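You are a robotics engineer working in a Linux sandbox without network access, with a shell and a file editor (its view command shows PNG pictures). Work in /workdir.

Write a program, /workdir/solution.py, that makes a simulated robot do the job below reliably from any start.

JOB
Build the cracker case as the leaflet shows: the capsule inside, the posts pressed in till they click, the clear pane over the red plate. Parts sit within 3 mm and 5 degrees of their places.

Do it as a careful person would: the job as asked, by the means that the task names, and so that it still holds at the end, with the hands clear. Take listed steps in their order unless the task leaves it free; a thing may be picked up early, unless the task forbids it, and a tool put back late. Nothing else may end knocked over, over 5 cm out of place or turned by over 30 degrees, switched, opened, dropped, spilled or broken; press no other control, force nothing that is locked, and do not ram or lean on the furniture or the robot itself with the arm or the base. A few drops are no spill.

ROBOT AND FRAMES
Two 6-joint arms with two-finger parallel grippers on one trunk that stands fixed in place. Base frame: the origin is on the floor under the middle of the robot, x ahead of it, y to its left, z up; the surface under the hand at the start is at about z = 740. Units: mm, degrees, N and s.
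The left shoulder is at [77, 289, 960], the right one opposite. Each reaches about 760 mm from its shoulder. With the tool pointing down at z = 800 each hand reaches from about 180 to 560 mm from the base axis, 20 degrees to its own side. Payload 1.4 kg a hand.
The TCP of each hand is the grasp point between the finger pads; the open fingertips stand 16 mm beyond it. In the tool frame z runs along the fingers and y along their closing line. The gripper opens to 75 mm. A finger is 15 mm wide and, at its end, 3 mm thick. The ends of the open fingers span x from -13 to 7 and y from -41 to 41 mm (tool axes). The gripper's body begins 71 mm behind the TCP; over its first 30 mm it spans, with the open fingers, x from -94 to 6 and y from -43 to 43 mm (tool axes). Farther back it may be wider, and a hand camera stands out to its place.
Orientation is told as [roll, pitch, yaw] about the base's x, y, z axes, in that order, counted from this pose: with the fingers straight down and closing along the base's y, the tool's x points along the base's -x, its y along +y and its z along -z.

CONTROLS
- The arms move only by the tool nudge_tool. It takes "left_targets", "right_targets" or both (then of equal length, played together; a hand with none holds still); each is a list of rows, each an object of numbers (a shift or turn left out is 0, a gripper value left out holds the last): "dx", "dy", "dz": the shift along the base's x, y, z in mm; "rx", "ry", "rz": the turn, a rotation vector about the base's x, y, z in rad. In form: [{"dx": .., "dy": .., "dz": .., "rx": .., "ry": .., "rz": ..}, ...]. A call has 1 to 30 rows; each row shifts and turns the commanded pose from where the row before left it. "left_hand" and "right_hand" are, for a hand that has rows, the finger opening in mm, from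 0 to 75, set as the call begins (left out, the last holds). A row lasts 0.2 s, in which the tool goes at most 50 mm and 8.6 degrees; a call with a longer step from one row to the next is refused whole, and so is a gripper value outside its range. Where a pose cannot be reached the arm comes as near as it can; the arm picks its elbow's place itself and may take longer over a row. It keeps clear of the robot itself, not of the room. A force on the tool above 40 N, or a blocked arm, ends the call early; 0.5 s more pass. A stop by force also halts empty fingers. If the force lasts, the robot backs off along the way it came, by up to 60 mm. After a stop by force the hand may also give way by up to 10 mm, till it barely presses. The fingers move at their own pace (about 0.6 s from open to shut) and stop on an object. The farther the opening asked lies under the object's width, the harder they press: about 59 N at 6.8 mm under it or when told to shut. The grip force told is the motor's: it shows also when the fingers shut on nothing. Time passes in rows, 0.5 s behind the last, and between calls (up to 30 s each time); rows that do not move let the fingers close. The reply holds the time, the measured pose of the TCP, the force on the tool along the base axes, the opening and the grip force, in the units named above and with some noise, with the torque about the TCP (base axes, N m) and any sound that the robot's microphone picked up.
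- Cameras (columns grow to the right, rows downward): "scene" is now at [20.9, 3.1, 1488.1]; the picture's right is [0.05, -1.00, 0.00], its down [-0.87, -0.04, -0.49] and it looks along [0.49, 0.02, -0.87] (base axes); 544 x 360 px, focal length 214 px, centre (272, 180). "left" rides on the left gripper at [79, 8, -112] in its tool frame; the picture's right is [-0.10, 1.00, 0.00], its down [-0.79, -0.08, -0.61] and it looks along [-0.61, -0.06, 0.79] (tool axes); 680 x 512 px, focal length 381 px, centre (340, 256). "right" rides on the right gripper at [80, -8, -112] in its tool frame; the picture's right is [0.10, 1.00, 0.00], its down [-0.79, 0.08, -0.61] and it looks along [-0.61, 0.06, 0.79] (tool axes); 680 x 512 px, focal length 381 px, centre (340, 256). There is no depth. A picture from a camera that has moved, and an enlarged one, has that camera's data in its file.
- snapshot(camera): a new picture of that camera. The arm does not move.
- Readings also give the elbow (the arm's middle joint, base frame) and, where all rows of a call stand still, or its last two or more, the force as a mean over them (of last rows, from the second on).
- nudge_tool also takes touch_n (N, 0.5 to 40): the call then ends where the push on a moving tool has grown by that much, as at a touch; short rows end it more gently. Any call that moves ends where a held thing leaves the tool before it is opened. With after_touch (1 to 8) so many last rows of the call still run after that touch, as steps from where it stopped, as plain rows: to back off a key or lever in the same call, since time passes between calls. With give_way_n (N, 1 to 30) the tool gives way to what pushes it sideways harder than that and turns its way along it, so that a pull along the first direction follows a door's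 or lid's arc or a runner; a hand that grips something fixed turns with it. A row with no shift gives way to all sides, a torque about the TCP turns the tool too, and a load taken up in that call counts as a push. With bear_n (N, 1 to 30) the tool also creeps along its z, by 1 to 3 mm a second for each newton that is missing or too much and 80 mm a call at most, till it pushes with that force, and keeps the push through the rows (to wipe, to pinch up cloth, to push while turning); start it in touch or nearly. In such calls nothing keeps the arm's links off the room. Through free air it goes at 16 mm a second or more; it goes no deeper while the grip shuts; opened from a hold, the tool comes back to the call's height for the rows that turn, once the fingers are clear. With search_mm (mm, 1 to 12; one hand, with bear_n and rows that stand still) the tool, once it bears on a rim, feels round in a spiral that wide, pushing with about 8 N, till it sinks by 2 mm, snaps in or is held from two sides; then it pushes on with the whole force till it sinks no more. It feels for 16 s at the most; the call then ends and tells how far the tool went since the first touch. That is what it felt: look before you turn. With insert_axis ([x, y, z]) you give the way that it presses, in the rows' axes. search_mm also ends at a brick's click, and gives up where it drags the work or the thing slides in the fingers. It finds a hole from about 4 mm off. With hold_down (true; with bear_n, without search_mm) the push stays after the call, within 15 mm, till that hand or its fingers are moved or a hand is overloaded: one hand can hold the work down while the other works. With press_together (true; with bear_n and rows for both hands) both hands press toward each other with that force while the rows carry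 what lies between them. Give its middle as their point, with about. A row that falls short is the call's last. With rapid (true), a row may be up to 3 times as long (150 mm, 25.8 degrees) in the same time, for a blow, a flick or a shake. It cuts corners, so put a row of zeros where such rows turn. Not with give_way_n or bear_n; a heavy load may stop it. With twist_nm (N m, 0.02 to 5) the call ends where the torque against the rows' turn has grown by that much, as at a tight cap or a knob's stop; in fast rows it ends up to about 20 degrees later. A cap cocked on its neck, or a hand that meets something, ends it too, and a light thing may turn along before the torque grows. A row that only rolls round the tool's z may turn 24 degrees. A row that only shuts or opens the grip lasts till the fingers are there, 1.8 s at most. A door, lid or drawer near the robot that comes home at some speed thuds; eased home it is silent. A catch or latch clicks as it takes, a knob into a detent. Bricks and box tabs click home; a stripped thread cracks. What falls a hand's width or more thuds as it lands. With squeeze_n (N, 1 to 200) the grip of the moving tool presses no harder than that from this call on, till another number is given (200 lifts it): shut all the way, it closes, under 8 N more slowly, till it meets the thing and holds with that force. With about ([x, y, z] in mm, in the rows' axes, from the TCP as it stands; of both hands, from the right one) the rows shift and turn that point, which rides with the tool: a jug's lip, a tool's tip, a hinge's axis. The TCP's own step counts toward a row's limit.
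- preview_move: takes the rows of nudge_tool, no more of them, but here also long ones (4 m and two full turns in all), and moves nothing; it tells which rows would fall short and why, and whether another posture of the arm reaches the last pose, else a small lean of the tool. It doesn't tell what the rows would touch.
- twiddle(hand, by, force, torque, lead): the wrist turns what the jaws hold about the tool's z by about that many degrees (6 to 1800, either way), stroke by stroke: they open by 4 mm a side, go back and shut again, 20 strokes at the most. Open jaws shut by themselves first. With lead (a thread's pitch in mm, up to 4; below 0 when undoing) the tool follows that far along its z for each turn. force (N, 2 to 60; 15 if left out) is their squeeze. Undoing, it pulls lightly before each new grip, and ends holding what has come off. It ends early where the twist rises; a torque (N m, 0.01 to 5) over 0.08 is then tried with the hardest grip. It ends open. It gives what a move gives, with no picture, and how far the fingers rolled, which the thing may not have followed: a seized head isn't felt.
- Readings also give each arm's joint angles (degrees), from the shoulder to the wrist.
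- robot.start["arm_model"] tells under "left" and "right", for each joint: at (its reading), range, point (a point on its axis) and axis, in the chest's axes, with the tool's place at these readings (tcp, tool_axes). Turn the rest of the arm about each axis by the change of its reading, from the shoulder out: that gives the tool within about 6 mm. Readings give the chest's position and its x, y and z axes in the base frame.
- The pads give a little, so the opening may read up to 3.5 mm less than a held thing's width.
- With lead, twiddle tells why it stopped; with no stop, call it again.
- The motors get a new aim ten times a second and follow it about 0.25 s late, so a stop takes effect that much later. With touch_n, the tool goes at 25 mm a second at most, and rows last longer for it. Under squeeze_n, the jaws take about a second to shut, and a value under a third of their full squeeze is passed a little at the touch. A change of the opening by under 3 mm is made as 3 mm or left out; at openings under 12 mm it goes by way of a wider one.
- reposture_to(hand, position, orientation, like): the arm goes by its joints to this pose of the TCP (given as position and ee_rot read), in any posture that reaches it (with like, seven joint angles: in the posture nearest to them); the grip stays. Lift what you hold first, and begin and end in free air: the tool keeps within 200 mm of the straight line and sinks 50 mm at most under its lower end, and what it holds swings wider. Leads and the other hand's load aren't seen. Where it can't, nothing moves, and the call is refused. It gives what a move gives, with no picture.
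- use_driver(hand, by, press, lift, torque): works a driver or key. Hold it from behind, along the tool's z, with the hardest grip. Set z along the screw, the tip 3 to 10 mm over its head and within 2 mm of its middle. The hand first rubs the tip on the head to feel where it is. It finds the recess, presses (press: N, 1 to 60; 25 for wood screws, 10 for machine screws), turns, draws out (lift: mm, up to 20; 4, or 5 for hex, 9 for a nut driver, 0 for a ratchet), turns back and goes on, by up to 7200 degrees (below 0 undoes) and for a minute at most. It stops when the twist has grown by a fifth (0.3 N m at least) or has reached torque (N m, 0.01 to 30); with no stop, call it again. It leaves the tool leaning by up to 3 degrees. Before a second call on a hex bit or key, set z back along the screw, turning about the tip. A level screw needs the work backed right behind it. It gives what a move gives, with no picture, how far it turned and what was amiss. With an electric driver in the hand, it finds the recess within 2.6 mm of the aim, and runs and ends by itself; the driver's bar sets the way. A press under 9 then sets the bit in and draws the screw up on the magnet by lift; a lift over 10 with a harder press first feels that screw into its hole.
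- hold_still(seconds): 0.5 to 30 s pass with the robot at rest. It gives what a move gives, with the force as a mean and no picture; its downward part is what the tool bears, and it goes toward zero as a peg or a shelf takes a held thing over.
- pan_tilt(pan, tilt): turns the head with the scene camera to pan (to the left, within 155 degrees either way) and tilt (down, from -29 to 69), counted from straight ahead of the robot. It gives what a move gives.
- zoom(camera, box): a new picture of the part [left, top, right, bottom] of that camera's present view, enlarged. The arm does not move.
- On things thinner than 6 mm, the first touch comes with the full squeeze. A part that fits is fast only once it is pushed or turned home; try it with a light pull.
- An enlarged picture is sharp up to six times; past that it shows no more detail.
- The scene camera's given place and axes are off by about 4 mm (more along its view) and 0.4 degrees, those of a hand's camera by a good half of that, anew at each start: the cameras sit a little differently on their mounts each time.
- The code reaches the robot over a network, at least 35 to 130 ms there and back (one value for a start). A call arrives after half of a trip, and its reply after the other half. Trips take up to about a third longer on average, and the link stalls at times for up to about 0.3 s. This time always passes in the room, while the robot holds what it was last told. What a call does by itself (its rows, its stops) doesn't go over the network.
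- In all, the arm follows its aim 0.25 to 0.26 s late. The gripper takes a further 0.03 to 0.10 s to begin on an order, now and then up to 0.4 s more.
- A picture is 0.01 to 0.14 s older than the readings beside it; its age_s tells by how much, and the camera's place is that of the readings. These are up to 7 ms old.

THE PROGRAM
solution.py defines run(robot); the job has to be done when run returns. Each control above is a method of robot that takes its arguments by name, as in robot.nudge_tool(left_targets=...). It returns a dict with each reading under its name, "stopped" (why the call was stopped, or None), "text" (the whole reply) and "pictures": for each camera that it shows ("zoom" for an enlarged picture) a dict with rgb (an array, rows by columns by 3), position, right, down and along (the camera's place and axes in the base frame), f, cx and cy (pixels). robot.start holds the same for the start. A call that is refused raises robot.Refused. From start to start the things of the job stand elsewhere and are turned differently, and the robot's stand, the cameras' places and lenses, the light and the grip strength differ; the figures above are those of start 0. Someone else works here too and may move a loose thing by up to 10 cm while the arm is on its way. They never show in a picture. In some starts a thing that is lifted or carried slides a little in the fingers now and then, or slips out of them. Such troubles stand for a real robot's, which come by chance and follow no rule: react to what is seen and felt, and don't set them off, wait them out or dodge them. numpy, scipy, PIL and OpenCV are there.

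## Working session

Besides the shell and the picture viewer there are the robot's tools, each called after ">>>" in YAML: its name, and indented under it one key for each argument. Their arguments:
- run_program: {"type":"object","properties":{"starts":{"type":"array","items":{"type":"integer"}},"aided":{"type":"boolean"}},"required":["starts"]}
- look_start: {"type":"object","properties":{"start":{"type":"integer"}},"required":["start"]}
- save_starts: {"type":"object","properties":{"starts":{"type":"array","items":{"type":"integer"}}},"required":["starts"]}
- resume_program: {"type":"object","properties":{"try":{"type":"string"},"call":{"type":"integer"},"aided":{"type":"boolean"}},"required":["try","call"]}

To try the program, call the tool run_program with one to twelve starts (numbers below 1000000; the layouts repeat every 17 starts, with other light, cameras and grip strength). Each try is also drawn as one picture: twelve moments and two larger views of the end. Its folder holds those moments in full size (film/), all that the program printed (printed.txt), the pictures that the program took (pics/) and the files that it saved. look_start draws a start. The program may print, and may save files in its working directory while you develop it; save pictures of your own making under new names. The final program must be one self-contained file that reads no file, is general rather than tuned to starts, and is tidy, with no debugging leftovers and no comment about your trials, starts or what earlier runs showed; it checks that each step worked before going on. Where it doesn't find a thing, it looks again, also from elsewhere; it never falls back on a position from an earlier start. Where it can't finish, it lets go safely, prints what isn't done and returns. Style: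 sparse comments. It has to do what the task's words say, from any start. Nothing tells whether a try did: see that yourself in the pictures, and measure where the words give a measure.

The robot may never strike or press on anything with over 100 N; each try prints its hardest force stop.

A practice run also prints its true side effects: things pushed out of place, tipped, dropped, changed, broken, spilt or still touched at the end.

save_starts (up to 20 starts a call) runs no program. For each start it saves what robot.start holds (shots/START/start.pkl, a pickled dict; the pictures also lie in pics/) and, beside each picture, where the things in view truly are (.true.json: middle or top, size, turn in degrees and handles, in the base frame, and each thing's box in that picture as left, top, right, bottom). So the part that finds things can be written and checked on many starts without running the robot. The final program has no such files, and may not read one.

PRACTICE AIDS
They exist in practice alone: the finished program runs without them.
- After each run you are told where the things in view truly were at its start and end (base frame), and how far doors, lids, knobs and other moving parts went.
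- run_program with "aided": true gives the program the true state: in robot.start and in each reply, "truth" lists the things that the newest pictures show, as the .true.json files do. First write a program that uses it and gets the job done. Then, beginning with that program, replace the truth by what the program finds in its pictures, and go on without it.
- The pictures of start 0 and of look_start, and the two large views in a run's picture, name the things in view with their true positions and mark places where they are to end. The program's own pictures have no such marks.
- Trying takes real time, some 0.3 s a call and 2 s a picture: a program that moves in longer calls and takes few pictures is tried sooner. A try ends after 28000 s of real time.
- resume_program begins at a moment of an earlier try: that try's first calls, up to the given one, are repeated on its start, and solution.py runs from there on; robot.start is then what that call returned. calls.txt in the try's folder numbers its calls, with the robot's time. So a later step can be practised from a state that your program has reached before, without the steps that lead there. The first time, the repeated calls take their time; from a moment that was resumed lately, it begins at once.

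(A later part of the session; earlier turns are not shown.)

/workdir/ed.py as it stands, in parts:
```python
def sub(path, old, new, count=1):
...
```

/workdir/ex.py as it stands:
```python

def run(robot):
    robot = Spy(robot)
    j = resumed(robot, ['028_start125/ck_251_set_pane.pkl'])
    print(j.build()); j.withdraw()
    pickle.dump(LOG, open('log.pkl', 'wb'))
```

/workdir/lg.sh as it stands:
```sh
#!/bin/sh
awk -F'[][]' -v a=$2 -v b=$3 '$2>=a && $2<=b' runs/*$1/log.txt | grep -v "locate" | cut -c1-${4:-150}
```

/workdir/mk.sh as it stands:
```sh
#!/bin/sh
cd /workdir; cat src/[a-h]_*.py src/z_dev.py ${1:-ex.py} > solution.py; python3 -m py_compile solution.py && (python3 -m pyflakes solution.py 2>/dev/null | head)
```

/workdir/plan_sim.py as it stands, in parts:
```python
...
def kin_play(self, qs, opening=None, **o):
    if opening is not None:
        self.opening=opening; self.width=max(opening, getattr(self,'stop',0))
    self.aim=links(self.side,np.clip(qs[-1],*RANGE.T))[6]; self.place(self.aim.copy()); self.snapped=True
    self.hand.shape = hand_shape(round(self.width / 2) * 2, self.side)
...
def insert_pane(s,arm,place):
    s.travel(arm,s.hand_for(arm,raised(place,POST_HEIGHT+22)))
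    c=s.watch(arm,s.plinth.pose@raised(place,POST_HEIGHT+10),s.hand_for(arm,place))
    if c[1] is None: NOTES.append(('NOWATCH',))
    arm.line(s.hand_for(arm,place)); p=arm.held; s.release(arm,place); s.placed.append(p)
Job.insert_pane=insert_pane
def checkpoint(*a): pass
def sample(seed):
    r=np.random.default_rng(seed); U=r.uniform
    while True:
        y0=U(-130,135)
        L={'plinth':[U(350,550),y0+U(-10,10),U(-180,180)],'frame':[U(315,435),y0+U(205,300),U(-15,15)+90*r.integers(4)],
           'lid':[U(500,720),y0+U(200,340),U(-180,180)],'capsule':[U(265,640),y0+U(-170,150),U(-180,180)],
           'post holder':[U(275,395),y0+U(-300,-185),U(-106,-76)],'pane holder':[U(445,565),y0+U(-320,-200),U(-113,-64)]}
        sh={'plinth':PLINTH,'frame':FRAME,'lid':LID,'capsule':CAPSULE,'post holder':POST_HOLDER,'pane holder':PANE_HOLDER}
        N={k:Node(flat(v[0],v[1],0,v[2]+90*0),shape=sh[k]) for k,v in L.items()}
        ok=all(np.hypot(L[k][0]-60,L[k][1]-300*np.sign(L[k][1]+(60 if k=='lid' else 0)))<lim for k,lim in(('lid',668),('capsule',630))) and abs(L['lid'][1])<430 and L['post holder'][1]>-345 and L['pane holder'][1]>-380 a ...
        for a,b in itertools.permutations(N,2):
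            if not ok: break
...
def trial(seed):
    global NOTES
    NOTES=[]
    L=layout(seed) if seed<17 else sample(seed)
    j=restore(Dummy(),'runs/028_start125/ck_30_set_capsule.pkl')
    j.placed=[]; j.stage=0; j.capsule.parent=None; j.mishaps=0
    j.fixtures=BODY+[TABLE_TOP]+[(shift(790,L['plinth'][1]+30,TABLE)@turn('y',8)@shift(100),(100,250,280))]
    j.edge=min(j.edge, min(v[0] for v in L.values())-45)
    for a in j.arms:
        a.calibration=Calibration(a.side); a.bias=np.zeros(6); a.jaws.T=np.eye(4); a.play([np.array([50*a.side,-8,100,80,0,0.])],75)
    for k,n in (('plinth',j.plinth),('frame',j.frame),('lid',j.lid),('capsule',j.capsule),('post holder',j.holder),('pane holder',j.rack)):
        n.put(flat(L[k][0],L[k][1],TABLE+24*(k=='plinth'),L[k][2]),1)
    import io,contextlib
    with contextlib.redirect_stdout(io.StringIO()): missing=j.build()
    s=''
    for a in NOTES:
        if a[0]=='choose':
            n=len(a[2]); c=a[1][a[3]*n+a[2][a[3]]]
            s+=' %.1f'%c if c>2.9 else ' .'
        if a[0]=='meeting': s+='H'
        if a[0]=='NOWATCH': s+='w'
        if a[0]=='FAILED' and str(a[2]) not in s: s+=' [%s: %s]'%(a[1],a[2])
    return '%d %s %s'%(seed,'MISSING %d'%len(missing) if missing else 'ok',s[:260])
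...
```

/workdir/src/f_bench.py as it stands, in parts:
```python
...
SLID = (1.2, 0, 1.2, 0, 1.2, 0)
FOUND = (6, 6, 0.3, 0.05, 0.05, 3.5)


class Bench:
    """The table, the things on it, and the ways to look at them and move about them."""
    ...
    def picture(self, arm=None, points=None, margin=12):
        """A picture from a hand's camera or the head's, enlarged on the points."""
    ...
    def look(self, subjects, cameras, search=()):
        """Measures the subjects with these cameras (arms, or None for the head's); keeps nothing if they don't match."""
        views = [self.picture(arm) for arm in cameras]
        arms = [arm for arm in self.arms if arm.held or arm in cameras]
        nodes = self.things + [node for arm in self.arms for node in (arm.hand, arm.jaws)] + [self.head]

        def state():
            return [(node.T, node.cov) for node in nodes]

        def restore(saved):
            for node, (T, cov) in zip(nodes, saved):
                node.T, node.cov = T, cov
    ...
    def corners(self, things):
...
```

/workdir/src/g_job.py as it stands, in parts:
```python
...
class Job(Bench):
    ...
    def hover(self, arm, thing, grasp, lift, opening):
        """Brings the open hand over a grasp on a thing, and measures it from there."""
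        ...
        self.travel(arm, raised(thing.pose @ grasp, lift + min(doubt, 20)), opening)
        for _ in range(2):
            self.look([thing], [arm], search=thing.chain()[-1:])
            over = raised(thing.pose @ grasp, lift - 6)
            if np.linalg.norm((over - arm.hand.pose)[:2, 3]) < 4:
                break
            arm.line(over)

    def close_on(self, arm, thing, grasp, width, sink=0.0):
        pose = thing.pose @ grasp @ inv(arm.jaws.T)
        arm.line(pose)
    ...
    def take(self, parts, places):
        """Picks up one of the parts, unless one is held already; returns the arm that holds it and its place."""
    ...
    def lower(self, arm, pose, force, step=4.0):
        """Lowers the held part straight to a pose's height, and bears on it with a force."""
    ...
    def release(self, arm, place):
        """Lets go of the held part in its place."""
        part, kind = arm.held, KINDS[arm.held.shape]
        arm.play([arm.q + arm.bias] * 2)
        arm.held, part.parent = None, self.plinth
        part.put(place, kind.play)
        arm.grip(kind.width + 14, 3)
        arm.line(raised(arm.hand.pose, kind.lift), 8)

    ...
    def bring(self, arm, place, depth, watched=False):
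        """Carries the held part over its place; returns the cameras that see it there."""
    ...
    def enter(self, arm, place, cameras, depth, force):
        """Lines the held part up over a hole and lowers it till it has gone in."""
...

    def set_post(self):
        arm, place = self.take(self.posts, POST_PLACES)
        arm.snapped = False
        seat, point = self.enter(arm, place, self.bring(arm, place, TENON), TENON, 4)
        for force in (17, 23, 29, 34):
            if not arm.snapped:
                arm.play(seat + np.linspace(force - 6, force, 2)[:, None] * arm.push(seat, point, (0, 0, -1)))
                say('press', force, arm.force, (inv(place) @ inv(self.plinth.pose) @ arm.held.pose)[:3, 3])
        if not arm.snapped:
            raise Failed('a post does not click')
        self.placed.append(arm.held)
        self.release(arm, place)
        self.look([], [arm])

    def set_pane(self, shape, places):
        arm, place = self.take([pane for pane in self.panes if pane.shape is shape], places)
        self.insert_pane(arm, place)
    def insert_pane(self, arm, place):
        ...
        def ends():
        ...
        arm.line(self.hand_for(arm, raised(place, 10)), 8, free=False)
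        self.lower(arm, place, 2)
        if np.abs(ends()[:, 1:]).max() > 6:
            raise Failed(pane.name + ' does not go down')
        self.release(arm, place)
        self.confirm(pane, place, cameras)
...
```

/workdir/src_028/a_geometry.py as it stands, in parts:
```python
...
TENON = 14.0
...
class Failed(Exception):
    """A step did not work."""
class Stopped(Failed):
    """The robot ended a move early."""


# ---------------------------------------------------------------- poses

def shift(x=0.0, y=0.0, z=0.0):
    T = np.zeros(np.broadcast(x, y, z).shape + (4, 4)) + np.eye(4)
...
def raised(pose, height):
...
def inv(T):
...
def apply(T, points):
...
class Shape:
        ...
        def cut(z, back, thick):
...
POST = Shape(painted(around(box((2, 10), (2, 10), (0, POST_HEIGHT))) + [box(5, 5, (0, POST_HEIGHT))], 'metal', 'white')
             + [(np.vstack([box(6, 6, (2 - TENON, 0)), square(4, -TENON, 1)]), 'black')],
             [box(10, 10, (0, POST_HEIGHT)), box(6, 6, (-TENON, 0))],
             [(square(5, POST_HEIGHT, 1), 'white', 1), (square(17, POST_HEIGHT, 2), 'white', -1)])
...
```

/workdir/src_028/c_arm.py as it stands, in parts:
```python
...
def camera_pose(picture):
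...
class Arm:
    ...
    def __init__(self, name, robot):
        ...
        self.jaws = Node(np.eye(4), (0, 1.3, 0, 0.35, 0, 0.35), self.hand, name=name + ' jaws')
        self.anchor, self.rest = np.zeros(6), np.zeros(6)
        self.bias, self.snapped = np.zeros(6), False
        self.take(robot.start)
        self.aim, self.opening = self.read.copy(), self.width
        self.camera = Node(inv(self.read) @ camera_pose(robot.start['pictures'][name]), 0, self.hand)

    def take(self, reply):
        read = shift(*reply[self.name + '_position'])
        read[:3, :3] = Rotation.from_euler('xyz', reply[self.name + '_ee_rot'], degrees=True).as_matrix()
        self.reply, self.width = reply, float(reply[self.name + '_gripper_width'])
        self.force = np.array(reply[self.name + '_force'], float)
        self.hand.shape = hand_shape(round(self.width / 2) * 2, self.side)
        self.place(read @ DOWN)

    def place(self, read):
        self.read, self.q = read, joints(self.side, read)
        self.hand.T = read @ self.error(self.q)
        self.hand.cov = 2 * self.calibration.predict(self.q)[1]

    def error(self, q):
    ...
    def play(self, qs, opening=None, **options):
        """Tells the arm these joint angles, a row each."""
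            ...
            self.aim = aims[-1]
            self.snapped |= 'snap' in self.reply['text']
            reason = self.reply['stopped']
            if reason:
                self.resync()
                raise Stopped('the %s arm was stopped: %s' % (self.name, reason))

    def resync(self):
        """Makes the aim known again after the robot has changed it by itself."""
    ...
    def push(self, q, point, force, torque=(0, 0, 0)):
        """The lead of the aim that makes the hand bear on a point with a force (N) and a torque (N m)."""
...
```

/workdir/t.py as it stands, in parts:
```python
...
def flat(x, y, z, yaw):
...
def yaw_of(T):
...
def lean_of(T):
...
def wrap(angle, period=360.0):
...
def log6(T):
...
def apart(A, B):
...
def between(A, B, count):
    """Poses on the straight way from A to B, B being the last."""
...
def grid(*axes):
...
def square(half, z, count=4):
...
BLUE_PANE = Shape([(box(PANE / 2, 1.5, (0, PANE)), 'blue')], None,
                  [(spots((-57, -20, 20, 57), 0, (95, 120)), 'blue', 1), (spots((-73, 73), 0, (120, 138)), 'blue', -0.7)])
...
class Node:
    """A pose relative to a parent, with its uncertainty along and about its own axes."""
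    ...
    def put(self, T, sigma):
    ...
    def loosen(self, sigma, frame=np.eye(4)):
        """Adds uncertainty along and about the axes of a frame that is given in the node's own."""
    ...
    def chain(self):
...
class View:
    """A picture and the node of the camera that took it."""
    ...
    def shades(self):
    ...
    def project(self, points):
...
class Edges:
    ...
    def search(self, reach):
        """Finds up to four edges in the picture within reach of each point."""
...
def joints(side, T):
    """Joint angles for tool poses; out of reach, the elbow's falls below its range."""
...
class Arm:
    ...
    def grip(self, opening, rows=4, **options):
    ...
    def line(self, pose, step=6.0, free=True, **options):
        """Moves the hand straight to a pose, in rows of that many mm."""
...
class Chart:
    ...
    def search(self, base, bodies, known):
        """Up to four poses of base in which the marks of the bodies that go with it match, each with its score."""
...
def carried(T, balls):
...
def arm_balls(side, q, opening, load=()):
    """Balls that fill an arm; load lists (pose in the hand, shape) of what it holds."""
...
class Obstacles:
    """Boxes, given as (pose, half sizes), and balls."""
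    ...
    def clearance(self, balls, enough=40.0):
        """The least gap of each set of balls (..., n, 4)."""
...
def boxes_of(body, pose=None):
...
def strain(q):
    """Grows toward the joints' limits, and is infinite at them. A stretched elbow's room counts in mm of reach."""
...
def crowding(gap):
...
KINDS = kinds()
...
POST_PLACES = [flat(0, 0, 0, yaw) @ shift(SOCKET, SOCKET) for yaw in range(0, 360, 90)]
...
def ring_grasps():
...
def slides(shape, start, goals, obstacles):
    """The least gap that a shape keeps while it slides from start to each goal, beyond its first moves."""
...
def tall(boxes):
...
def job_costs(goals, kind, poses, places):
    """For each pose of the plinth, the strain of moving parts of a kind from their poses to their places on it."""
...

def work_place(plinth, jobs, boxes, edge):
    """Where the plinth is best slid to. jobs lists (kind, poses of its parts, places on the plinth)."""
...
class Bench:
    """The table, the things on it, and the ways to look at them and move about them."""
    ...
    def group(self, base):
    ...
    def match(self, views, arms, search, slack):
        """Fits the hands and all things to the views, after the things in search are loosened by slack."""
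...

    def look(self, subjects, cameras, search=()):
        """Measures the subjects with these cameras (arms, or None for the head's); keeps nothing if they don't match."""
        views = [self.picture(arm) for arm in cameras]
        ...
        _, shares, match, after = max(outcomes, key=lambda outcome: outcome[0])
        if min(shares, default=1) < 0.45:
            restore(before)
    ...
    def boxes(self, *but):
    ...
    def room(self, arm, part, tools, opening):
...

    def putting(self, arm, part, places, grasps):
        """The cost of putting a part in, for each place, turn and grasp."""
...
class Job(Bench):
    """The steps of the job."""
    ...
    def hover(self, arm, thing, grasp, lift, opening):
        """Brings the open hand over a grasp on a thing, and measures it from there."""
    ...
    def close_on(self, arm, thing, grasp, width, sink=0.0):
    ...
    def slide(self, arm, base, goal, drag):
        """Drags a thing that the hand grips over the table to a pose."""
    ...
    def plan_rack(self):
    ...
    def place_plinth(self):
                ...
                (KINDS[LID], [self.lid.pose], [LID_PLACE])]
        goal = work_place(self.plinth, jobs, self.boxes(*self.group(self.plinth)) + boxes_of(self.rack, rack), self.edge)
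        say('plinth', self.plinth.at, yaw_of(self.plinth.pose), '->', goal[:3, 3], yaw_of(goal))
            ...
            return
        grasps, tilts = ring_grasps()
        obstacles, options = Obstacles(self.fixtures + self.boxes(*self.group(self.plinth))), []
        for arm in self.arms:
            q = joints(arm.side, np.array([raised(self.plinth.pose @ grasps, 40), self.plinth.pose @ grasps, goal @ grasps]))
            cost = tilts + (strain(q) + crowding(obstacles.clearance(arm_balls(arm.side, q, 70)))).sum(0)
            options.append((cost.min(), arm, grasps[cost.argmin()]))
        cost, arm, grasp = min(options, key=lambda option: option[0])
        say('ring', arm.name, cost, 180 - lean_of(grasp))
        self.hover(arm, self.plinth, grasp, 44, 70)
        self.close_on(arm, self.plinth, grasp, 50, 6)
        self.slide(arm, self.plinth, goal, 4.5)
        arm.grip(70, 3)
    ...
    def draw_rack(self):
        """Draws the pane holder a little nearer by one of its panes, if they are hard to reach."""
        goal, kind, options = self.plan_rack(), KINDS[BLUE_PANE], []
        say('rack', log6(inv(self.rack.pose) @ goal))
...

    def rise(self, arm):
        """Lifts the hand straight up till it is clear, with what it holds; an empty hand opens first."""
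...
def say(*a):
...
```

```bash
cd /workdir && python3 - <<'E'
import glob,re,collections
rows=[]
for d in sorted(glob.glob('runs/02[5-9]_*')+glob.glob('runs/030_*')):
    cur=None
    for l in open(d+'/log.txt'):
        m=re.search(r'take a post (left|right) tilt (\S+)',l)
        if m: cur=dict(d=d[5:],tilt=int(m[2]),press=[],ent=0,lu=0); rows.append(cur)
        elif 'take ' in l: cur=None
        if cur:
            if ' press ' in l: cur['press'].append(l.split(' press ')[1].split(']')[0]+']')
            if 'entered' in l: cur['ent']+=1
            if 'line_up' in l: cur['lu']+=1
            if '  * ' in l: cur['press'].append('STOP')
by=collections.defaultdict(list)
for r in rows: by[abs(r['tilt'])].append(r)
for t in sorted(by):
    R=by[t]; print(t,len(R),'presses',collections.Counter(len(r['press']) for r in R),'entries',collections.Counter(r['ent'] for r in R),'lineups %.1f'%(sum(r['lu'] for r in R)/len(R)))
for r in rows:
    if abs(r['tilt'])>=28 or len(r['press'])>1: print(r)
E
```

```text
12 77 presses Counter({1: 74, 0: 2, 2: 1}) entries Counter({1: 74, 0: 2, 2: 1}) lineups 1.9
20 54 presses Counter({1: 52, 0: 2}) entries Counter({1: 51, 0: 2, 4: 1}) lineups 2.2
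28 7 presses Counter({1: 6, 0: 1}) entries Counter({1: 6, 0: 1}) lineups 1.6
36 3 presses Counter({1: 3}) entries Counter({1: 2, 4: 1}) lineups 6.7
{'d': '025_start102', 'tilt': 28, 'press': ['17 [ 1.6 -2.1 18.6]'], 'ent': 1, 'lu': 2}
{'d': '025_start104', 'tilt': 28, 'press': ['17 [ 0.1 -0.2 15.9]'], 'ent': 1, 'lu': 3}
{'d': '025_start105', 'tilt': 36, 'press': ['17 [-0.7  0.2 16.6]'], 'ent': 1, 'lu': 3}
{'d': '025_start68', 'tilt': 28, 'press': ['17 [ 0.   0.1 18.1]'], 'ent': 1, 'lu': 2}
{'d': '025_start82', 'tilt': 12, 'press': ['17 [ 0.4  0.5 16.3]', '23 [-1.4  0.5 20.1]'], 'ent': 1, 'lu': 2}
{'d': '028_start114', 'tilt': 28, 'press': ['17 [-0.8 -0.7 19.6]'], 'ent': 1, 'lu': 2}
{'d': '030_start119', 'tilt': 28, 'press': [], 'ent': 0, 'lu': 0}
{'d': '030_start121', 'tilt': 28, 'press': ['17 [-0.1 -0.5 16.8]'], 'ent': 1, 'lu': 1}
{'d': '030_start122', 'tilt': 36, 'press': ['17 [-1.5 -1.  13.8]'], 'ent': 1, 'lu': 4}
{'d': '030_start139', 'tilt': 36, 'press': ['STOP'], 'ent': 4, 'lu': 13}
{'d': '030_start176', 'tilt': 28, 'press': ['17 [ 2.4 -1.  18.9]'], 'ent': 1, 'lu': 1}
```

```bash
cd /workdir && cp -r src src_030 && cat src/[a-h]_*.py src/z_dev.py off.py > t.py && python3 t.py 2>&1 | tail -40
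```

```text
{'position': [184.4, 76.0, 1124.6], 'right': [0.0969, 0.9953, 0.0004], 'down': [0.7817, -0.0763, 0.619], 'along': [0.6162, -0.0597, -0.7853], 'f': 381.0, 'cx': 340.0, 'cy': 256.0, 'age_s': 0.045}
start100 |  -1.6 vs  -1.4  half 1.6  g  6  5 |   0.1 vs   0.4  half 0.3  g  1  4
start102 |   0.0 vs  -0.2  half 0.4  g  5  6 |   2.3 vs   2.1  half 0.7  g  8  2
start103 |  -1.0 vs  -0.9  half 0.8  g  5  8 |  -0.5 vs  -0.7  half 1.1  g  7  5
start104 |   1.3 vs   1.7  half 2.5  g  6  7 |   0.7 vs   0.5  half 1.5  g 10  1
start105 |   2.0 vs   2.3  half 2.0  g  4  6 |   0.2 vs   0.4  half 1.0  g  2  4
start106 |   1.8 vs   1.8  half 1.4  g  5  5 |  -0.4 vs  -0.4  half 1.2  g  1  5
start107 |   0.7 vs   0.7  half 1.5  g  5  7 |   2.5 vs   2.1  half 1.5  g  8  4
start108 |   1.0 vs   1.3  half 1.6  g  5  3 |   0.9 vs   0.5  half 2.3  g  9  6
start68 |   0.0 vs  -0.1  half 0.6  g  5  7 |  -1.8 vs  -1.8  half 0.6  g  5  5
start82 |   1.5 vs   1.9  half 1.5  g  7  7 |   2.5 vs   2.4  half 1.3  g  9  2
start83 |   2.2 vs   2.3  half 1.0  g  5  3 |   2.2 vs   1.9  half 1.6  g  6  3
start99 |   0.4 vs   0.9  half 1.8  g  6  5 |  -2.0 vs  -1.9  half 1.2  g  3  4
start109 |   1.9 vs   2.0  half 0.9  g  6  7 |  -1.1 vs  -1.1  half 0.1  g 12  4
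start110 |  -3.1 vs  -2.3  half 3.1  g  5  6 |   0.5 vs   0.2  half 1.1  g  9  3
start111 |   0.6 vs   0.5  half 0.2  g  6  6 |  -1.8 vs   0.5  half -1.0  g 11  0
start112 |   0.8 vs   0.5  half 0.6  g  4  4 |   0.5 vs   0.2  half 1.7  g  2  4
start113 |  -2.0 vs  -1.3  half 3.4  g  6  6 |  -1.7 vs  -1.6  half 0.7  g 13  4
start114 |   1.1 vs   0.8  half 0.5  g  4  3 |  -0.8 vs  -1.4  half 0.8  g 11  0
start115 |  -1.7 vs  -1.5  half 1.5  g  6  5 |   0.3 vs   0.1  half 0.1  g 10  5
start116 |   1.1 vs   1.1  half 1.7  g  5  6 |  -1.1 vs  -0.9  half 0.1  g  3  3
start118 |  -2.3 vs  -2.2  half 1.1  g  4  6 |   0.8 vs   0.5  half 1.6  g  8  5
start125 |   0.9 vs   0.9  half 0.3  g  5  6 |   1.3 vs   1.0  half 1.3  g 10  5
start142 |   0.2 vs   0.4  half 2.2  g  8  7 |   0.3 vs  -0.0  half 1.5  g 12 10
start119 |  -1.1 vs  -0.9  half 1.7  g  5  8
start120 |   1.1 vs   1.2  half 0.9  g  6  8 |   2.5 vs   2.2  half 0.9  g 12  5
start121 |  -1.8 vs  -1.5  half 3.0  g  5  5 |   0.9 vs   0.6  half 2.1  g 10  1
start122 |  -2.4 vs  -2.6  half 0.2  g  6  6 |  -0.8 vs  -1.1  half 2.0  g  4  5
start123 |  -0.8 vs  -0.4  half 2.6  g  6  4 |   1.5 vs   1.1  half 1.5  g  2  3
start124 |   1.5 vs   1.7  half 1.3  g  5  7 |   0.8 vs   0.5  half 1.2  g 10  3
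start126 |  -3.0 vs  -2.2  half 2.0  g  5  6 |   1.4 vs   1.2  half 2.0  g  1  5
start127 |   0.7 vs   0.7  half 1.1  g  5  6 |  -0.9 vs  -0.9  half 0.5  g  9  3
start132 |  -2.4 vs  -2.1  half 1.8  g  5  5 |  -0.3 vs  -0.7  half 1.3  g 10  4
start139 |   4.3 vs   4.0  half 1.1  g  5  7 |   1.2 vs   0.6  half 2.6  g  3  3
start159 |   1.3 vs   1.3  half 0.5  g  6  7 |   2.5 vs   2.1  half 0.9  g 10  5
start176 |   0.2 vs   0.1  half 0.4  g  8  8 |  -0.3 vs  -0.8  half 2.3  g 11  5
[(np.float64(-0.09999999999999465), np.float64(0.2801457346686928)), (np.float64(0.3000000000000058), np.float64(0.47705120759859815))]
```

```bash
cd /workdir && python3 - <<'E'
from ed import *
sub('a_geometry.py','''    """The robot ended a move early."""
''','''    """The robot ended a move early."""


class Clicked(Failed):
    """The post in the hand has clicked home, which ends the move."""
''')
sub('c_arm.py','''        self.anchor, self.rest = np.zeros(6), np.zeros(6)
        self.bias, self.snapped = np.zeros(6), False
''','''        self.anchor, self.rest, self.bias = np.zeros((3, 6))
''')
sub('c_arm.py','''        self.camera = Node(inv(self.read) @ camera_pose(robot.start['pictures'][name]), 0, self.hand)
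''','''        self.camera = Node(inv(self.read) @ camera_pose(robot.start['pictures'][name]), 0, self.hand)
        self.sight_jaws(View(robot.start['pictures'][name], self.camera))

    def sight_jaws(self, view):
        """Finds the middle between the open fingers, if their inner edges stand out."""
        t, y, edges = np.linspace(0.1, 0.9, 40)[:, None], np.arange(-7, 7.1, 0.2), []
        for s in (-1, 1):
            points = np.stack(np.broadcast_arrays(-9 - 28 * t, s * self.width / 2 + y, 16 - 30 * t), -1)
            pixels = view.project(apply(self.hand.pose, points)).astype(np.float32)
            light = cv2.remap(view.shades[..., 0].copy(), pixels, None, cv2.INTER_LINEAR)
            drop = np.median(-s * np.gradient(light, axis=1), axis=0)
            edges += [y[drop.argmax()]] * int(drop.max() > 0.008)
        if len(edges) == 2 and -1 < edges[1] - edges[0] < 9:
            self.jaws.put(shift(y=np.mean(edges)), (0, 0.7, 0, 0.35, 0, 0.35))
''')
sub('c_arm.py','''            self.snapped |= 'snap' in self.reply['text']
            reason = self.reply['stopped']
            if reason:
                self.resync()
                raise Stopped('the %s arm was stopped: %s' % (self.name, reason))
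''','''            reason, snap = self.reply['stopped'], 'snap' in self.reply['text']
            if reason:
                self.resync()
            if snap and self.held and self.held.shape is POST:
                raise Clicked('a post has clicked')
            if reason:
                raise Stopped('the %s arm was stopped: %s' % (self.name, reason))
''')
cut('g_job.py','    def set_post(self):','    def set_pane(','''    def set_post(self):
        arm, place = self.take(self.posts, POST_PLACES)
        cameras = self.bring(arm, place, TENON, True)
        try:
            seat, point = self.enter(arm, place, cameras, TENON, 4)
            for force in (17, 23, 29, 34):
                say('press', force)
                arm.play(seat + np.linspace(force - 6, force, 2)[:, None] * arm.push(seat, point, (0, 0, -1)))
        except Clicked:
            self.placed.append(arm.held)
            self.release(arm, place)
            self.look([], [arm])
        else:
            raise Failed('a post does not click')

''')
sub('g_job.py','''        arm.play([arm.q + arm.bias] * 2)
        arm.held, part.parent = None, self.plinth
        part.put(place, kind.play)
''','''        arm.held, part.parent = None, self.plinth
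        part.put(place, kind.play)
        arm.play([arm.q + arm.bias] * 2)
''')
sub('g_job.py','''        self.lower(arm, place, 2)
        if np.abs(ends()[:, 1:]).max() > 6:
            raise Failed(pane.name + ' does not go down')
''','''        for force in (2, 4, 6):
            self.lower(arm, place, force)
            _, y, height = np.abs(ends()).max(0)
            if height < 4:
                break
        if y > 6 or height > 10:
            raise Failed(pane.name + ' does not go down')
''')
sub('f_bench.py','''        views = [self.picture(arm) for arm in cameras]
''','''        views = [self.picture(arm, None if arm else self.corners(subjects)) for arm in cameras]
''')
# lean of parts in holders
sub('f_bench.py','''FOUND = (6, 6, 0.3, 0.05, 0.05, 3.5)
''','''FOUND = (6, 6, 0.3, 0.05, 0.05, 3.5)
FLOPPED = (1, 0.4, 0.2, 1.3, 0.05, 0.4)
LEANING = (1, 1, 1.5, 8, 8, 3)
''')
cut('g_job.py','''        for _ in range(2):
            self.look([thing], [arm], search=thing.chain()[-1:])''','''            over = raised(''','''        for _ in range(2):
            try:
                self.look([thing], [arm], search=thing.chain()[-1:])
            except Failed:
                if not thing.parent:
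                    raise
                thing.loosen(LEANING if thing.shape is POST else np.multiply(FLOPPED, 2))
                self.look([thing], [arm], search=[thing])
''')
E
grep -n "def hover" -A22 src/g_job.py
```

```text
19:    def hover(self, arm, thing, grasp, lift, opening):
20-        """Brings the open hand over a grasp on a thing, and measures it from there."""
21-        self.park(self.other(arm))
22-        doubt = np.sqrt(np.trace(arm.calibration.predict(joints(arm.side, thing.pose @ grasp))[1][:3, :3]))
23-        self.travel(arm, raised(thing.pose @ grasp, lift + min(doubt, 20)), opening)
24-        for _ in range(2):
25-            try:
26-                self.look([thing], [arm], search=thing.chain()[-1:])
27-            except Failed:
28-                if not thing.parent:
29-                    raise
30-                thing.loosen(LEANING if thing.shape is POST else np.multiply(FLOPPED, 2))
31-                self.look([thing], [arm], search=[thing])
32-            over = raised(thing.pose @ grasp, lift - 6)
33-            if np.linalg.norm((over - arm.hand.pose)[:2, 3]) < 4:
34-                break
35-            arm.line(over)
36-
37-    def close_on(self, arm, thing, grasp, width, sink=0.0):
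38-        pose = thing.pose @ grasp @ inv(arm.jaws.T)
39-        arm.line(pose)
40-        arm.settle(pose)
41-        say('at grasp', log6(inv(thing.pose @ grasp) @ arm.hand.pose))
```

```bash
cd /workdir && python3 - <<'E'
from ed import *
sub('f_bench.py','''    def look(self, subjects, cameras, search=()):
        """Measures the subjects with these cameras (arms, or None for the head's); keeps nothing if they don't match."""''','''    def look(self, subjects, cameras, search=(), needed=0.45):
        """Measures the subjects with these cameras (arms, or None for the head's); keeps nothing if they don't match."""''')
sub('f_bench.py','''        if min(shares, default=1) < 0.45:''','''        if min(shares, default=1) < needed:''')
sub('g_job.py','''                self.look([thing], [arm], search=[thing])
''','''                self.look([thing], [arm], [thing], 0.6)
''')
sub('f_bench.py','''    def putting(self, arm, part, places, grasps):''','''    def dragging(self, base, goal, holds, opening):
        """The cost of dragging a thing to a pose, for each arm and each of these holds on it."""
        obstacles = Obstacles(self.fixtures + self.boxes(*self.group(base)))
        tools = np.array([raised(base.pose, 42), base.pose, *between(base.pose, goal, 6)])[:, None] @ holds
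        costs = []
        for arm in self.arms:
            q = joints(arm.side, tools)
            cost = strain(q[[0, 1, -1]]).sum(0)
            use = np.isfinite(cost)
            cost[use] += 2 * crowding(obstacles.clearance(arm_balls(arm.side, q[:, use], opening)).min(0) - 10)
            costs.append(cost)
        return np.array(costs)

    def putting(self, arm, part, places, grasps):''')
cut('e_plan.py','def work_place(','@@@@' and None,'''def work_place(plinth, jobs, boxes, edge, dragging):
    """Where the plinth is best slid to.

    jobs lists (kind, poses of its parts, places on the plinth); dragging tells the cost of a slide for the arms.
    """
    start, obstacles, (grasps, _) = plinth.pose, tall(boxes), ring_grasps()

    def best_of(x, y, yaw):
        goals = np.concatenate([start[None], flat(start[0, 3] + x, start[1, 3] + y, start[2, 3], yaw_of(start) + yaw)])
        cost = np.r_[0, 1.2 + np.hypot(x, y) / 150 + np.abs(yaw) / 60]
        on_way, there, now = slides(plinth.shape, start, goals, obstacles)
        free = (on_way > np.minimum(now - 1, 7)) & (there > 7) & (apply(goals, square(85, 0, 1))[..., 0].min(1) > edge)
        free &= obstacles.clearance(carried(goals, np.array([(0, 0, 0, 90.0)]))) > 0
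        free[0] = True
        goals, cost = goals[free], (cost + crowding(np.maximum(there, 0) + 4))[free]
        cost += sum(job_costs(goals, *job) for job in jobs)
        goal, least = start, cost[0]
        for k in np.argsort(cost)[:250]:
            if cost[k] + 0.5 > least:
                break
            total = cost[k] + 0.4 * dragging(goals[k])
            if total < least:
                goal, least = goals[k], total
        return goal, np.r_[(goal - start)[:2, 3], wrap(yaw_of(goal) - yaw_of(start))]

    _, move = best_of(*grid(np.arange(edge + 85, 600, 16) - start[0, 3], range(-192, 193, 16), range(-45, 46, 9)))
    return best_of(*np.array(grid(range(-36, 13, 4), range(-16, 17, 4), range(-9, 10, 3))) + move[:, None])[0]
''')
sub('e_plan.py','''    start, obstacles, (grasps, _) = plinth.pose, tall(boxes), ring_grasps()''','''    start, obstacles = plinth.pose, tall(boxes)''')
cut('g_job.py','''        goal = work_place(''','''        self.hover(arm, self.plinth, grasp, 44, 70)''','''        grasps, tilts = ring_grasps()
        goal = work_place(self.plinth, jobs, self.boxes(*self.group(self.plinth)) + boxes_of(self.rack, rack), self.edge,
                          lambda pose: (tilts + self.dragging(self.plinth, pose, grasps, 70)).min())
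        say('plinth', self.plinth.at, yaw_of(self.plinth.pose), '->', goal[:3, 3], yaw_of(goal))
        if apart(goal, self.plinth.pose) < (1, 1):
            return
        cost = tilts + self.dragging(self.plinth, goal, grasps, 70)
        side, k = np.unravel_index(cost.argmin(), cost.shape)
        arm, grasp = self.arms[side], grasps[k]
        say('ring', arm.name, cost.min(), 180 - lean_of(grasp))
''')
cut('g_job.py','''        goal, kind, options = self.plan_rack()''','''    def rise(''','''        goal, kind = self.plan_rack(), KINDS[BLUE_PANE]
        say('rack', log6(inv(self.rack.pose) @ goal))
        if apart(goal, self.rack.pose) < (1, 1):
            return
        cost = np.array([self.dragging(self.rack, goal, pane.T @ kind.grasps, kind.opening) + kind.costs + abs(pane.T[1, 3]) / 100
                         + [self.room(arm, pane, pane.pose @ kind.grasps, kind.opening) for arm in self.arms] for pane in self.panes])
        n, side, k = np.unravel_index(cost.argmin(), cost.shape)
        pane, arm, grasp = self.panes[n], self.arms[side], kind.grasps[k]
        say('rack grasp', arm.name, cost.min(), pane.T[1, 3], 180 - lean_of(grasp))
        if np.isfinite(cost.min()):
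            self.hover(arm, pane, grasp, kind.lift, kind.opening)
            self.close_on(arm, pane, grasp, kind.width)
            self.slide(arm, self.rack, goal, 2.5)
            arm.grip(kind.opening, 3)
            arm.line(raised(arm.hand.pose, kind.lift), 8)
            for pane in self.panes:
                pane.loosen(FLOPPED)
            self.look([self.rack], [arm], search=[self.rack])
            say('rack off goal', log6(inv(goal) @ self.rack.pose))

''')
s=open('plan_sim.py').read()
s=s.replace("self.place(self.aim.copy()); self.snapped=True","self.place(self.aim.copy())")
s=s.replace("Job.insert_pane=insert_pane","""Job.insert_pane=insert_pane
_enter=Job.enter
def enter(s,arm,*a):
    r=_enter(s,arm,*a)
    if arm.held.shape is POST: raise Clicked()
    return r
Job.enter=enter
_watch=Bench.watch
def watch(s,*a):
    c=_watch(s,*a)
    if c[1] is None: NOTES.append(('NOWATCH',))
    return c
Bench.watch=watch""").replace("    if c[1] is None: NOTES.append(('NOWATCH',))\n    arm.line","    arm.line")
s=s.replace("        if a[0]=='meeting'","        if a[0]=='ring': s+=' R%.1f'%a[2]\n        if a[0]=='rack grasp': s+=' K%.1f'%a[2]\n        if a[0]=='meeting'")
open('plan_sim.py','w').write(s)
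E
cat src/[a-h]_*.py src/z_dev.py plan_sim.py > t.py; time OMP_NUM_THREADS=1 python3 t.py "range(17)"
```

```text
0 ok  . R3.6 . . . . K1.5 . . 3.0 3.0 . .
1 ok  . R1.2 . . . . . . 3.9 . . .
2 ok  . R1.0 . . . . K1.8 . 3.0 3.1 . . .
3 ok  . R2.2 . . . . K1.7 . 3.3 5.6 . . .
4 ok  3.1 R0.9 . . . . K1.6 . . . . . .
5 ok  . R1.3 . . . . . . . . . .
6 ok  . R0.8 . . . . K1.4 . 3.5 3.8 5.0 . .
7 ok  . R0.9 . . . . . . . . . .
8 ok  2.9 R1.3 . . . . K2.3 . . 4.7 . . .
9 ok  3.1 R1.8 . . . . K1.3 . . . . . .
10 ok  . R2.2 . . . . K1.6 . . . . . .
11 ok  . . . . . . . 4.6 . . .
12 ok  . R3.6 . . . . K1.7 . . 3.0 . . .
13 ok  . R0.9 . . . . K2.0 . 3.5 4.1 . . .
14 ok  . R1.6 . . . . K1.7 . . . . . .
15 ok  . R1.8 . . . . . . . . . .
16 ok  . R0.9 . . . . . . 3.0 . . .
real	1m12.910s
user	2m8.189s
sys	0m8.881s
```

```bash
cd /workdir && ls runs/030_start119/*.pkl; ./lg.sh 030_start119 25 66 160 | grep -v "^\[.*fit .* 0.0s $" | head -50; time OMP_NUM_THREADS=1 python3 t.py "range(100,160)" | awk '{print substr($0,1,110)}' | grep -v "ok  [ .RK0-9]*$"
```

```text
runs/030_start119/ck_45_set_capsule.pkl
runs/030_start119/ck_62_place_plinth.pkl
runs/030_start119/log.pkl
[25] fit 48 0.4s  caps:0.92/0.92 <e capsule 0.5mm 9.1d> <left hand 5.5mm 2.1d>
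[27] fit 49 0.5s  caps:0.91/0.85 <e capsule 0.3mm 10.0d> <left hand 1.0mm 0.2d>
[28] at grasp [-1.7 -1.5 -0.4  0.1 -0.5  0.1]
[29] width 39.2
[32] fit 50 0.8s  plin:0.71/0.58 caps:0.94/0.95 <e capsule 1.2mm 1.4d> <left hand 3.9mm 0.2d>
[32] fit 51 0.4s  plin:0.71/0.58 caps:0.92/0.94 <e capsule 1.2mm 1.4d> <left hand 3.9mm 0.2d>
[34] fit 52 0.3s  plin:0.71/0.58 caps:0.95/0.93
[34] fit 53 0.3s  plin:0.71/0.58 caps:0.95/0.93
[34] line_up [-2.5  0.6  0.2] [ 0.4 -0.3  0.5] inhand [-1.   1.7 30.2] jaws [-0.9 -0.3 -0.1]
[36] fit 54 0.3s  plin:0.68/0.47 caps:0.95/0.95
[36] fit 55 0.3s  plin:0.68/0.47 caps:0.94/0.95
[36] line_up [ 0.3 -1.6 -4.8] [-0.1  0.1 -0.1] inhand [-1.   1.7 30.2] jaws [-0.9 -0.3 -0.2]
[38] fit 56 0.3s  plin:0.72/0.58 caps:0.97/0.95
[38] fit 57 0.2s  plin:0.72/0.58 caps:0.97/0.95
[38] line_up [-0.3  1.   3.9] [ 0.1 -0.2  0.2] inhand [-1.   1.6 30.3] jaws [-0.9 -0.4 -0.3]
[40] fit 58 0.2s  plin:0.68/0.48 caps:0.97/0.94
[40] fit 59 0.2s  plin:0.68/0.48 caps:0.97/0.94
[40] line_up [-0.9 -0.6  0.3] [-0.   0.1 -0.2] inhand [-1.   1.7 30.3] jaws [-0.9 -0.4 -0.3]
[41] entered -0.5206865591393353 [-4.5  2.9  3.4]
[45] fit 60 0.2s  plin:0.81/0.67 caps:0.91/0.87 <e capsule 1.0mm 1.9d> <left hand 1.6mm 0.1d>
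[45] placed the capsule [-0.5  0.6 -0.5 -1.7 -0.9  0. ]
[45] == checkpoint set_capsule sim 72 real 113
[45] plinth [523.3 -27.  764.4] 153.86823894139255 -> [341.   -7.  764.4] 177.86823894139255
[45] ring right 3.1600511690983137 24.0
[48] fit 61 0.2s  plin:0.84/0.77 <he plinth 1.2mm 0.1d> <ight hand 5.4mm 3.7d>
[50] fit 62 0.2s  plin:0.84/0.77 <ight hand 2.2mm 0.1d>
[51] at grasp [ 0.7 -0.3 -0.7  0.1  0.   0.2]
[53] width 49.7
[54] slide [ 6.8  1.8  1.1  0.8 -1.1  0.4] [6.5 2.6 1. ] [ 1.2  0.   1.1  5.   3.1 -0.6]
[55] slide [ 4.6 -0.7  1.3  0.2 -0.8 -0.2] [4.3 1.2 2.3] [ 1.   0.1  1.2  3.9  2.9 -0.5]
[56] slide [ 1.1 -2.3  1.6 -0.6 -0.3 -0.1] [5.6 0.8 1.9] [ 0.8  0.2  1.4  3.4  2.7 -0.1]
[57] slide [-0.6 -2.8  1.9 -0.7 -0.1 -0.2] [3.8 2.  2.2] [0.8 0.3 1.4 3.4 2.4 0.2]
[58] slide [ 0.6 -2.6  2.4 -0.7 -0.   0.2] [3.7 0.9 4.1] [0.8 0.4 1.5 3.5 2.2 0.4]
[62] fit 63 0.2s  plin:0.82/0.74 <he plinth 2.6mm 0.5d> <ight hand 3.5mm 0.5d>
[62] plinth off goal [-1.7  0.1 -0.1 -0.   0.  -0.6]
[62] == checkpoint place_plinth sim 110 real 166
[62] choose [0.5 0.6 1.2 0.6 0.5 0.5 1.  0.5 0.4 0.5 1.  0.5 0.2 0.3 0.9 0.3] (1, 3, 2, 0) 3
[62] take a post right tilt 12 [  0.   0. 118.] place [70. 70.  0.  0.  0.  0.]
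[64] fit 64 0.2s  post:0.07/0.06 <ight hand 4.2mm 0.4d>
[64] fit 65 0.2s  post:0.08/0.06 <ight hand 4.3mm 0.3d>
[64] FAILED set_post a post is not seen where it was
real	4m17.322s
user	7m50.193s
sys	0m33.693s
```

```bash
cd /workdir && sed -i "s#resumed(robot, \[.*\])#resumed(robot, ['030_start119/ck_62_place_plinth.pkl'])#" ex.py && cat ex.py && ./mk.sh ex.py
```

```text
def run(robot):
    robot = Spy(robot)
    j = resumed(robot, ['030_start119/ck_62_place_plinth.pkl'])
    print(j.build()); j.withdraw()
    pickle.dump(LOG, open('log.pkl', 'wb'))
```

>>> resume_program:
  try: "030_start119"
  call: 62

```text
start 119: the program ran to its end; ended at 209 s after 66 calls; force stops 0; side effects: none; picture: runs/031_start119/film.png
truly, at the start (base frame, mm): case plinth middle [524.0, -29.0, 755.0], turned 154.0 degrees; blue pane middle [576.0, -266.0, 814.0], turned -85.0 degrees; blue pane middle [441.0, -277.0, 814.0], turned -85.0 degrees; blue pane middle [531.0, -270.0, 814.0], turned -85.0 degrees; clear pane middle [486.0, -273.0, 814.0], turned -85.0 degrees; drying capsule middle [311.0, -65.0, 756.0], turned 99.0 degrees; top frame middle [399.0, 218.0, 750.0], turned 164.0 degrees; case lid middle [654.0, 306.0, 758.0], turned -67.0 degrees; slotted post middle [353.0, -143.0, 820.0], turned -98.0 degrees; slotted post middle [346.0, -195.0, 820.0], turned -98.0 degrees; slotted post middle [339.0, -246.0, 820.0], turned -98.0 degrees; slotted post middle [331.0, -298.0, 820.0], turned -98.0 degrees; post holder middle [342.0, -221.0, 751.0], turned -98.0 degrees; pane holder middle [508.0, -272.0, 757.0], turned -85.0 degrees; white cracker box lid flap middle [445.0, -424.0, 741.0], turned to 0.0 degrees (shut 90.0, open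 0.0); white cracker box left lid wing middle [335.0, -517.0, 741.0], turned to 0.0 degrees (shut 90.0, open 0.0)
truly, at the end (base frame, mm): case plinth middle [342.0, -10.0, 755.0], turned 177.0 degrees; blue pane middle [576.0, -266.0, 814.0], turned -85.0 degrees; blue pane middle [441.0, -277.0, 814.0], turned -85.0 degrees; blue pane middle [531.0, -270.0, 814.0], turned -85.0 degrees; clear pane middle [486.0, -273.0, 814.0], turned -85.0 degrees; drying capsule middle [342.0, -10.0, 780.0], turned 113.0 degrees; top frame middle [399.0, 218.0, 750.0], turned 164.0 degrees; case lid middle [654.0, 306.0, 758.0], turned -67.0 degrees; slotted post middle [334.0, -151.0, 821.0], turned -96.0 degrees; slotted post middle [346.0, -195.0, 820.0], turned -98.0 degrees; slotted post middle [339.0, -246.0, 820.0], turned -98.0 degrees; slotted post middle [331.0, -298.0, 820.0], turned -98.0 degrees; white cracker box left lid wing middle [335.0, -517.0, 741.0], turned to 0.0 degrees (shut 90.0, open 0.0); white cracker box left back ear middle [325.0, -621.0, 741.0], turned to 0.0 degrees (shut 90.0, open 0.0); white cracker box lid flap middle [445.0, -424.0, 741.0], turned to 0.0 degrees (shut 90.0, open 0.0); white cracker box lid middle [445.0, -520.0, 741.0], turned to 0.0 degrees (shut 90.0, open 0.0)
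truly, parts that move: white cracker box lid flap turns from 90 (shut) to 0 (open) degrees: 0 at the start, 0 to 0 on the way, 0 at the end; white cracker box left lid wing turns from 90 (shut) to 0 (open) degrees: 0 at the start, 0 to 0 on the way, 0 at the end; white cracker box left back ear turns from 90 (shut) to 0 (open) degrees: 0 at the start, 0 to 0 on the way, 0 at the end; white cracker box lid turns from 90 (shut) to 0 (open) degrees: 0 at the start, 0 to 0 on the way, 0 at the end
Mishap: a post is not seen where it was
Mishap: a post is not seen where it was
Mishap: a post is not seen where it was
Mishap: a post is not seen where it was
Mishap: a post is not seen where it was
['a post', 'a post', 'a post', 'a post', 'a blue pane', 'a blue pane', 'a blue pane', 'the clear pane', 'the top frame', 'the lid']
```

```bash
cd /workdir && cat runs/031_start119/log.txt | grep -v "0.0s $" | cut -c1-200 | head -30; ls runs/031_start119/fits | head -5; python3 mont.py 2 1 runs/031_start119/fits/064_0.jpg runs/031_start119/fits/066_0.jpg
```

```text
[64] choose [0.5 0.6 1.2 0.6 0.5 0.5 1.  0.5 0.4 0.5 1.  0.5 0.2 0.3 0.9 0.3] (1, 3, 2, 0) 3
[64] take a post right tilt 12 [  0.   0. 118.] place [70. 70.  0.  0.  0.  0.]
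[66] fit 64 0.3s  post:0.09/0.10 <ight hand 4.2mm 0.3d>
[66] fit 65 0.2s  post:0.09/0.10 <ight hand 4.3mm 0.3d>
[67] fit 66 0.2s  post:0.27/0.18 <a post 6.1mm 18.4d> <ight hand 4.0mm 0.4d>
[67] fit 67 0.2s  post:0.40/0.24 <a post 6.4mm 19.5d> <ight hand 3.9mm 0.4d>
[67] FAILED set_post a post is not seen where it was
[75] locate the plinth [7.1 9.  5.5 8.8]
[75] locate the top frame [9.7 7.2 8.7 7.2 8.7 6.8 7.7 7.3 5.5 6.9]
[75] locate the lid [9.4 9.4 8.4 9.4 8.4 9.4 7.4 9.4 5.5 8.6]
[75] fit 80 0.1s 
[75] fit 81 0.1s 
[75] fit 82 0.1s 
[75] fit 83 0.1s 
[75] fit 84 0.1s 
[75] locate the post holder [7.1 6.2 7.  5.5 5.1 5.4 5.  6.1 5.5 6.1]
[75] fit 85 0.1s 
[75] fit 86 0.0s  <ne holder 26.0mm 0.2d>
[75] locate the pane holder [9.  8.7 7.  8.6 5.5 8.4]
[78] fit 88 0.4s  post:0.11/0.11 <a post 1.0mm 3.4d>
[78] choose [0.7 0.8 1.5 0.8 0.6 0.7 1.4 0.7 0.6 0.7 1.3 0.8 0.4 0.5 1.2 0.5] (0, 1, 2, 3) 3
[78] take a post right tilt 12 [  0.   0. 118.] place [ 70. -70.   0.  -0.  -0. -90.]
[80] fit 89 0.2s  post:0.08/0.07 <a post 0.5mm 0.9d> <ight hand 2.4mm 0.4d>
[80] fit 90 0.2s  post:0.07/0.07 <a post 0.5mm 0.9d> <ight hand 2.4mm 0.4d>
[81] fit 91 0.2s  post:0.21/0.14 <a post 4.3mm 20.4d> <ight hand 2.4mm 0.4d>
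[81] fit 92 0.2s  post:0.24/0.21 <a post 2.4mm 18.9d> <ight hand 2.4mm 0.4d>
[81] FAILED set_post a post is not seen where it was
[89] locate the plinth [7.2 9.  5.5 8.8]
[89] locate the top frame [9.7 6.8 8.7 7.5 8.7 7.4 7.7 6.6 5.5 7. ]
[89] locate the lid [9.4 9.4 8.4 9.4 8.4 9.4 7.4 9.4 5.5 8.6]
064_0.jpg
065_0.jpg
066_0.jpg
067_0.jpg
068_0.jpg
```

View /workdir/pics/a.png

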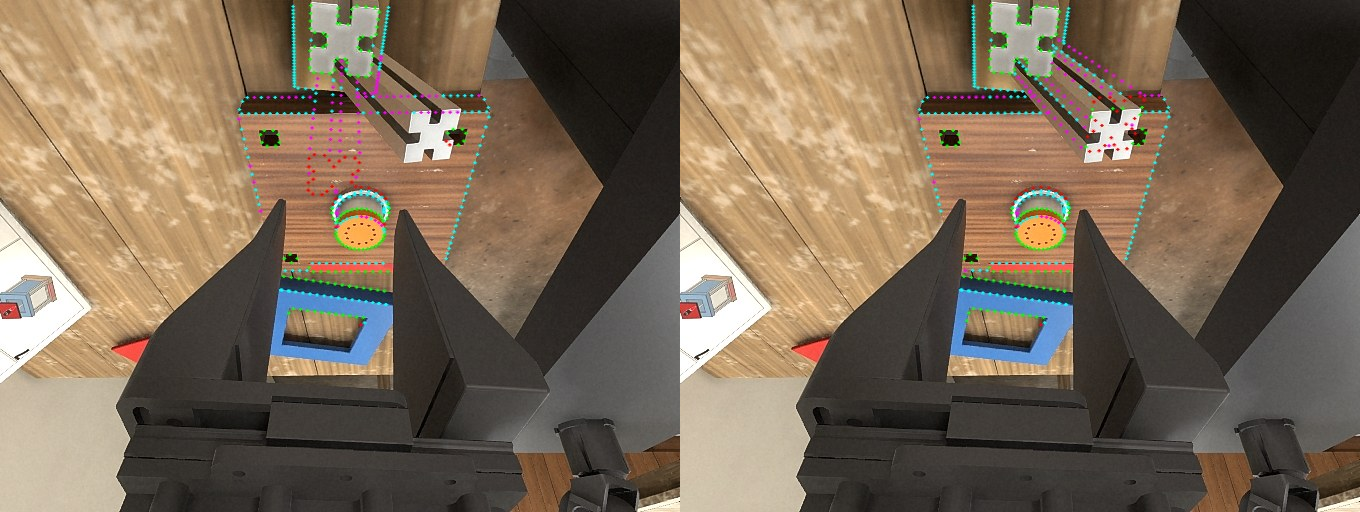

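```bash
cd /workdir && python3 - <<'E'
from ed import *
sub('g_job.py','''self.look([thing], [arm], [thing], 0.6)''','''self.look([thing], [arm], [thing] * 3, 0.6)''')
sub('f_bench.py','LEANING = (1, 1, 1.5, 8, 8, 3)','LEANING = (2, 2, 1.5, 9, 9, 3)')
E
./mk.sh ex.py
```

```text
(no output)
```

>>> resume_program:
  try: "030_start119"
  call: 62

```text
start 119: the program ran to its end; ended at 649 s after 313 calls; force stops 0; side effects: none; picture: runs/032_start119/film.png
truly, at the start (base frame, mm): case plinth middle [524.0, -29.0, 755.0], turned 154.0 degrees; blue pane middle [576.0, -266.0, 814.0], turned -85.0 degrees; blue pane middle [441.0, -277.0, 814.0], turned -85.0 degrees; blue pane middle [531.0, -270.0, 814.0], turned -85.0 degrees; clear pane middle [486.0, -273.0, 814.0], turned -85.0 degrees; drying capsule middle [311.0, -65.0, 756.0], turned 99.0 degrees; top frame middle [399.0, 218.0, 750.0], turned 164.0 degrees; case lid middle [654.0, 306.0, 758.0], turned -67.0 degrees; slotted post middle [353.0, -143.0, 820.0], turned -98.0 degrees; slotted post middle [346.0, -195.0, 820.0], turned -98.0 degrees; slotted post middle [339.0, -246.0, 820.0], turned -98.0 degrees; slotted post middle [331.0, -298.0, 820.0], turned -98.0 degrees; post holder middle [342.0, -221.0, 751.0], turned -98.0 degrees; pane holder middle [508.0, -272.0, 757.0], turned -85.0 degrees; white cracker box lid flap middle [445.0, -424.0, 741.0], turned to 0.0 degrees (shut 90.0, open 0.0); white cracker box left lid wing middle [335.0, -517.0, 741.0], turned to 0.0 degrees (shut 90.0, open 0.0)
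truly, at the end (base frame, mm): case plinth middle [342.0, -10.0, 755.0], turned 177.0 degrees; blue pane middle [272.0, -9.0, 828.0], turned -93.0 degrees; top frame middle [343.0, -11.0, 892.0], turned 87.0 degrees; case lid middle [343.0, -11.0, 914.0], turned -93.0 degrees; slotted post middle [269.0, -78.0, 822.0], turned -93.0 degrees; slotted post middle [275.0, 62.0, 822.0], turned -92.0 degrees; white cracker box left lid wing middle [335.0, -517.0, 741.0], turned to 0.0 degrees (shut 90.0, open 0.0); white cracker box left back ear middle [325.0, -621.0, 741.0], turned to 0.0 degrees (shut 90.0, open 0.0); white cracker box lid flap middle [445.0, -424.0, 741.0], turned to 0.0 degrees (shut 90.0, open 0.0); white cracker box lid middle [445.0, -520.0, 741.0], turned to 0.0 degrees (shut 90.0, open 0.0); post holder middle [341.0, -221.0, 751.0], turned -98.0 degrees; white cracker box back wall middle [445.0, -621.0, 741.0], turned to -0.0 degrees (shut 90.0, open 0.0); white cracker box left side middle [324.0, -727.0, 741.0], turned to 0.0 degrees (shut 90.0, open 0.0); pane holder middle [467.0, -278.0, 757.0], turned -95.0 degrees
truly, parts that move: white cracker box lid flap turns from 90 (shut) to 0 (open) degrees: 0 at the start, 0 to 0 on the way, 0 at the end; white cracker box left lid wing turns from 90 (shut) to 0 (open) degrees: 0 at the start, 0 to 0 on the way, 0 at the end; white cracker box lid turns from 90 (shut) to 0 (open) degrees: 0 at the start, 0 to 0 on the way, 0 at the end; white cracker box right lid wing turns from 90 (shut) to 0 (open) degrees: 0 at the start, 0 to 0 on the way, 0 at the end; white cracker box left back ear turns from 90 (shut) to 0 (open) degrees: 0 at the start, 0 to 0 on the way, 0 at the end; white cracker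 box left side turns from 90 (shut) to 0 (open) degrees: 0 at the start, 0 to 0 on the way, 0 at the end; white cracker box back wall turns from 90 (shut) to 0 (open) degrees: -0 at the start, -0 to -0 on the way, -0 at the end
Mishap: the left arm was stopped: stopped in row 6 (left hand): the held thing left the tool; the commanded pose is now the measured one
[]
```

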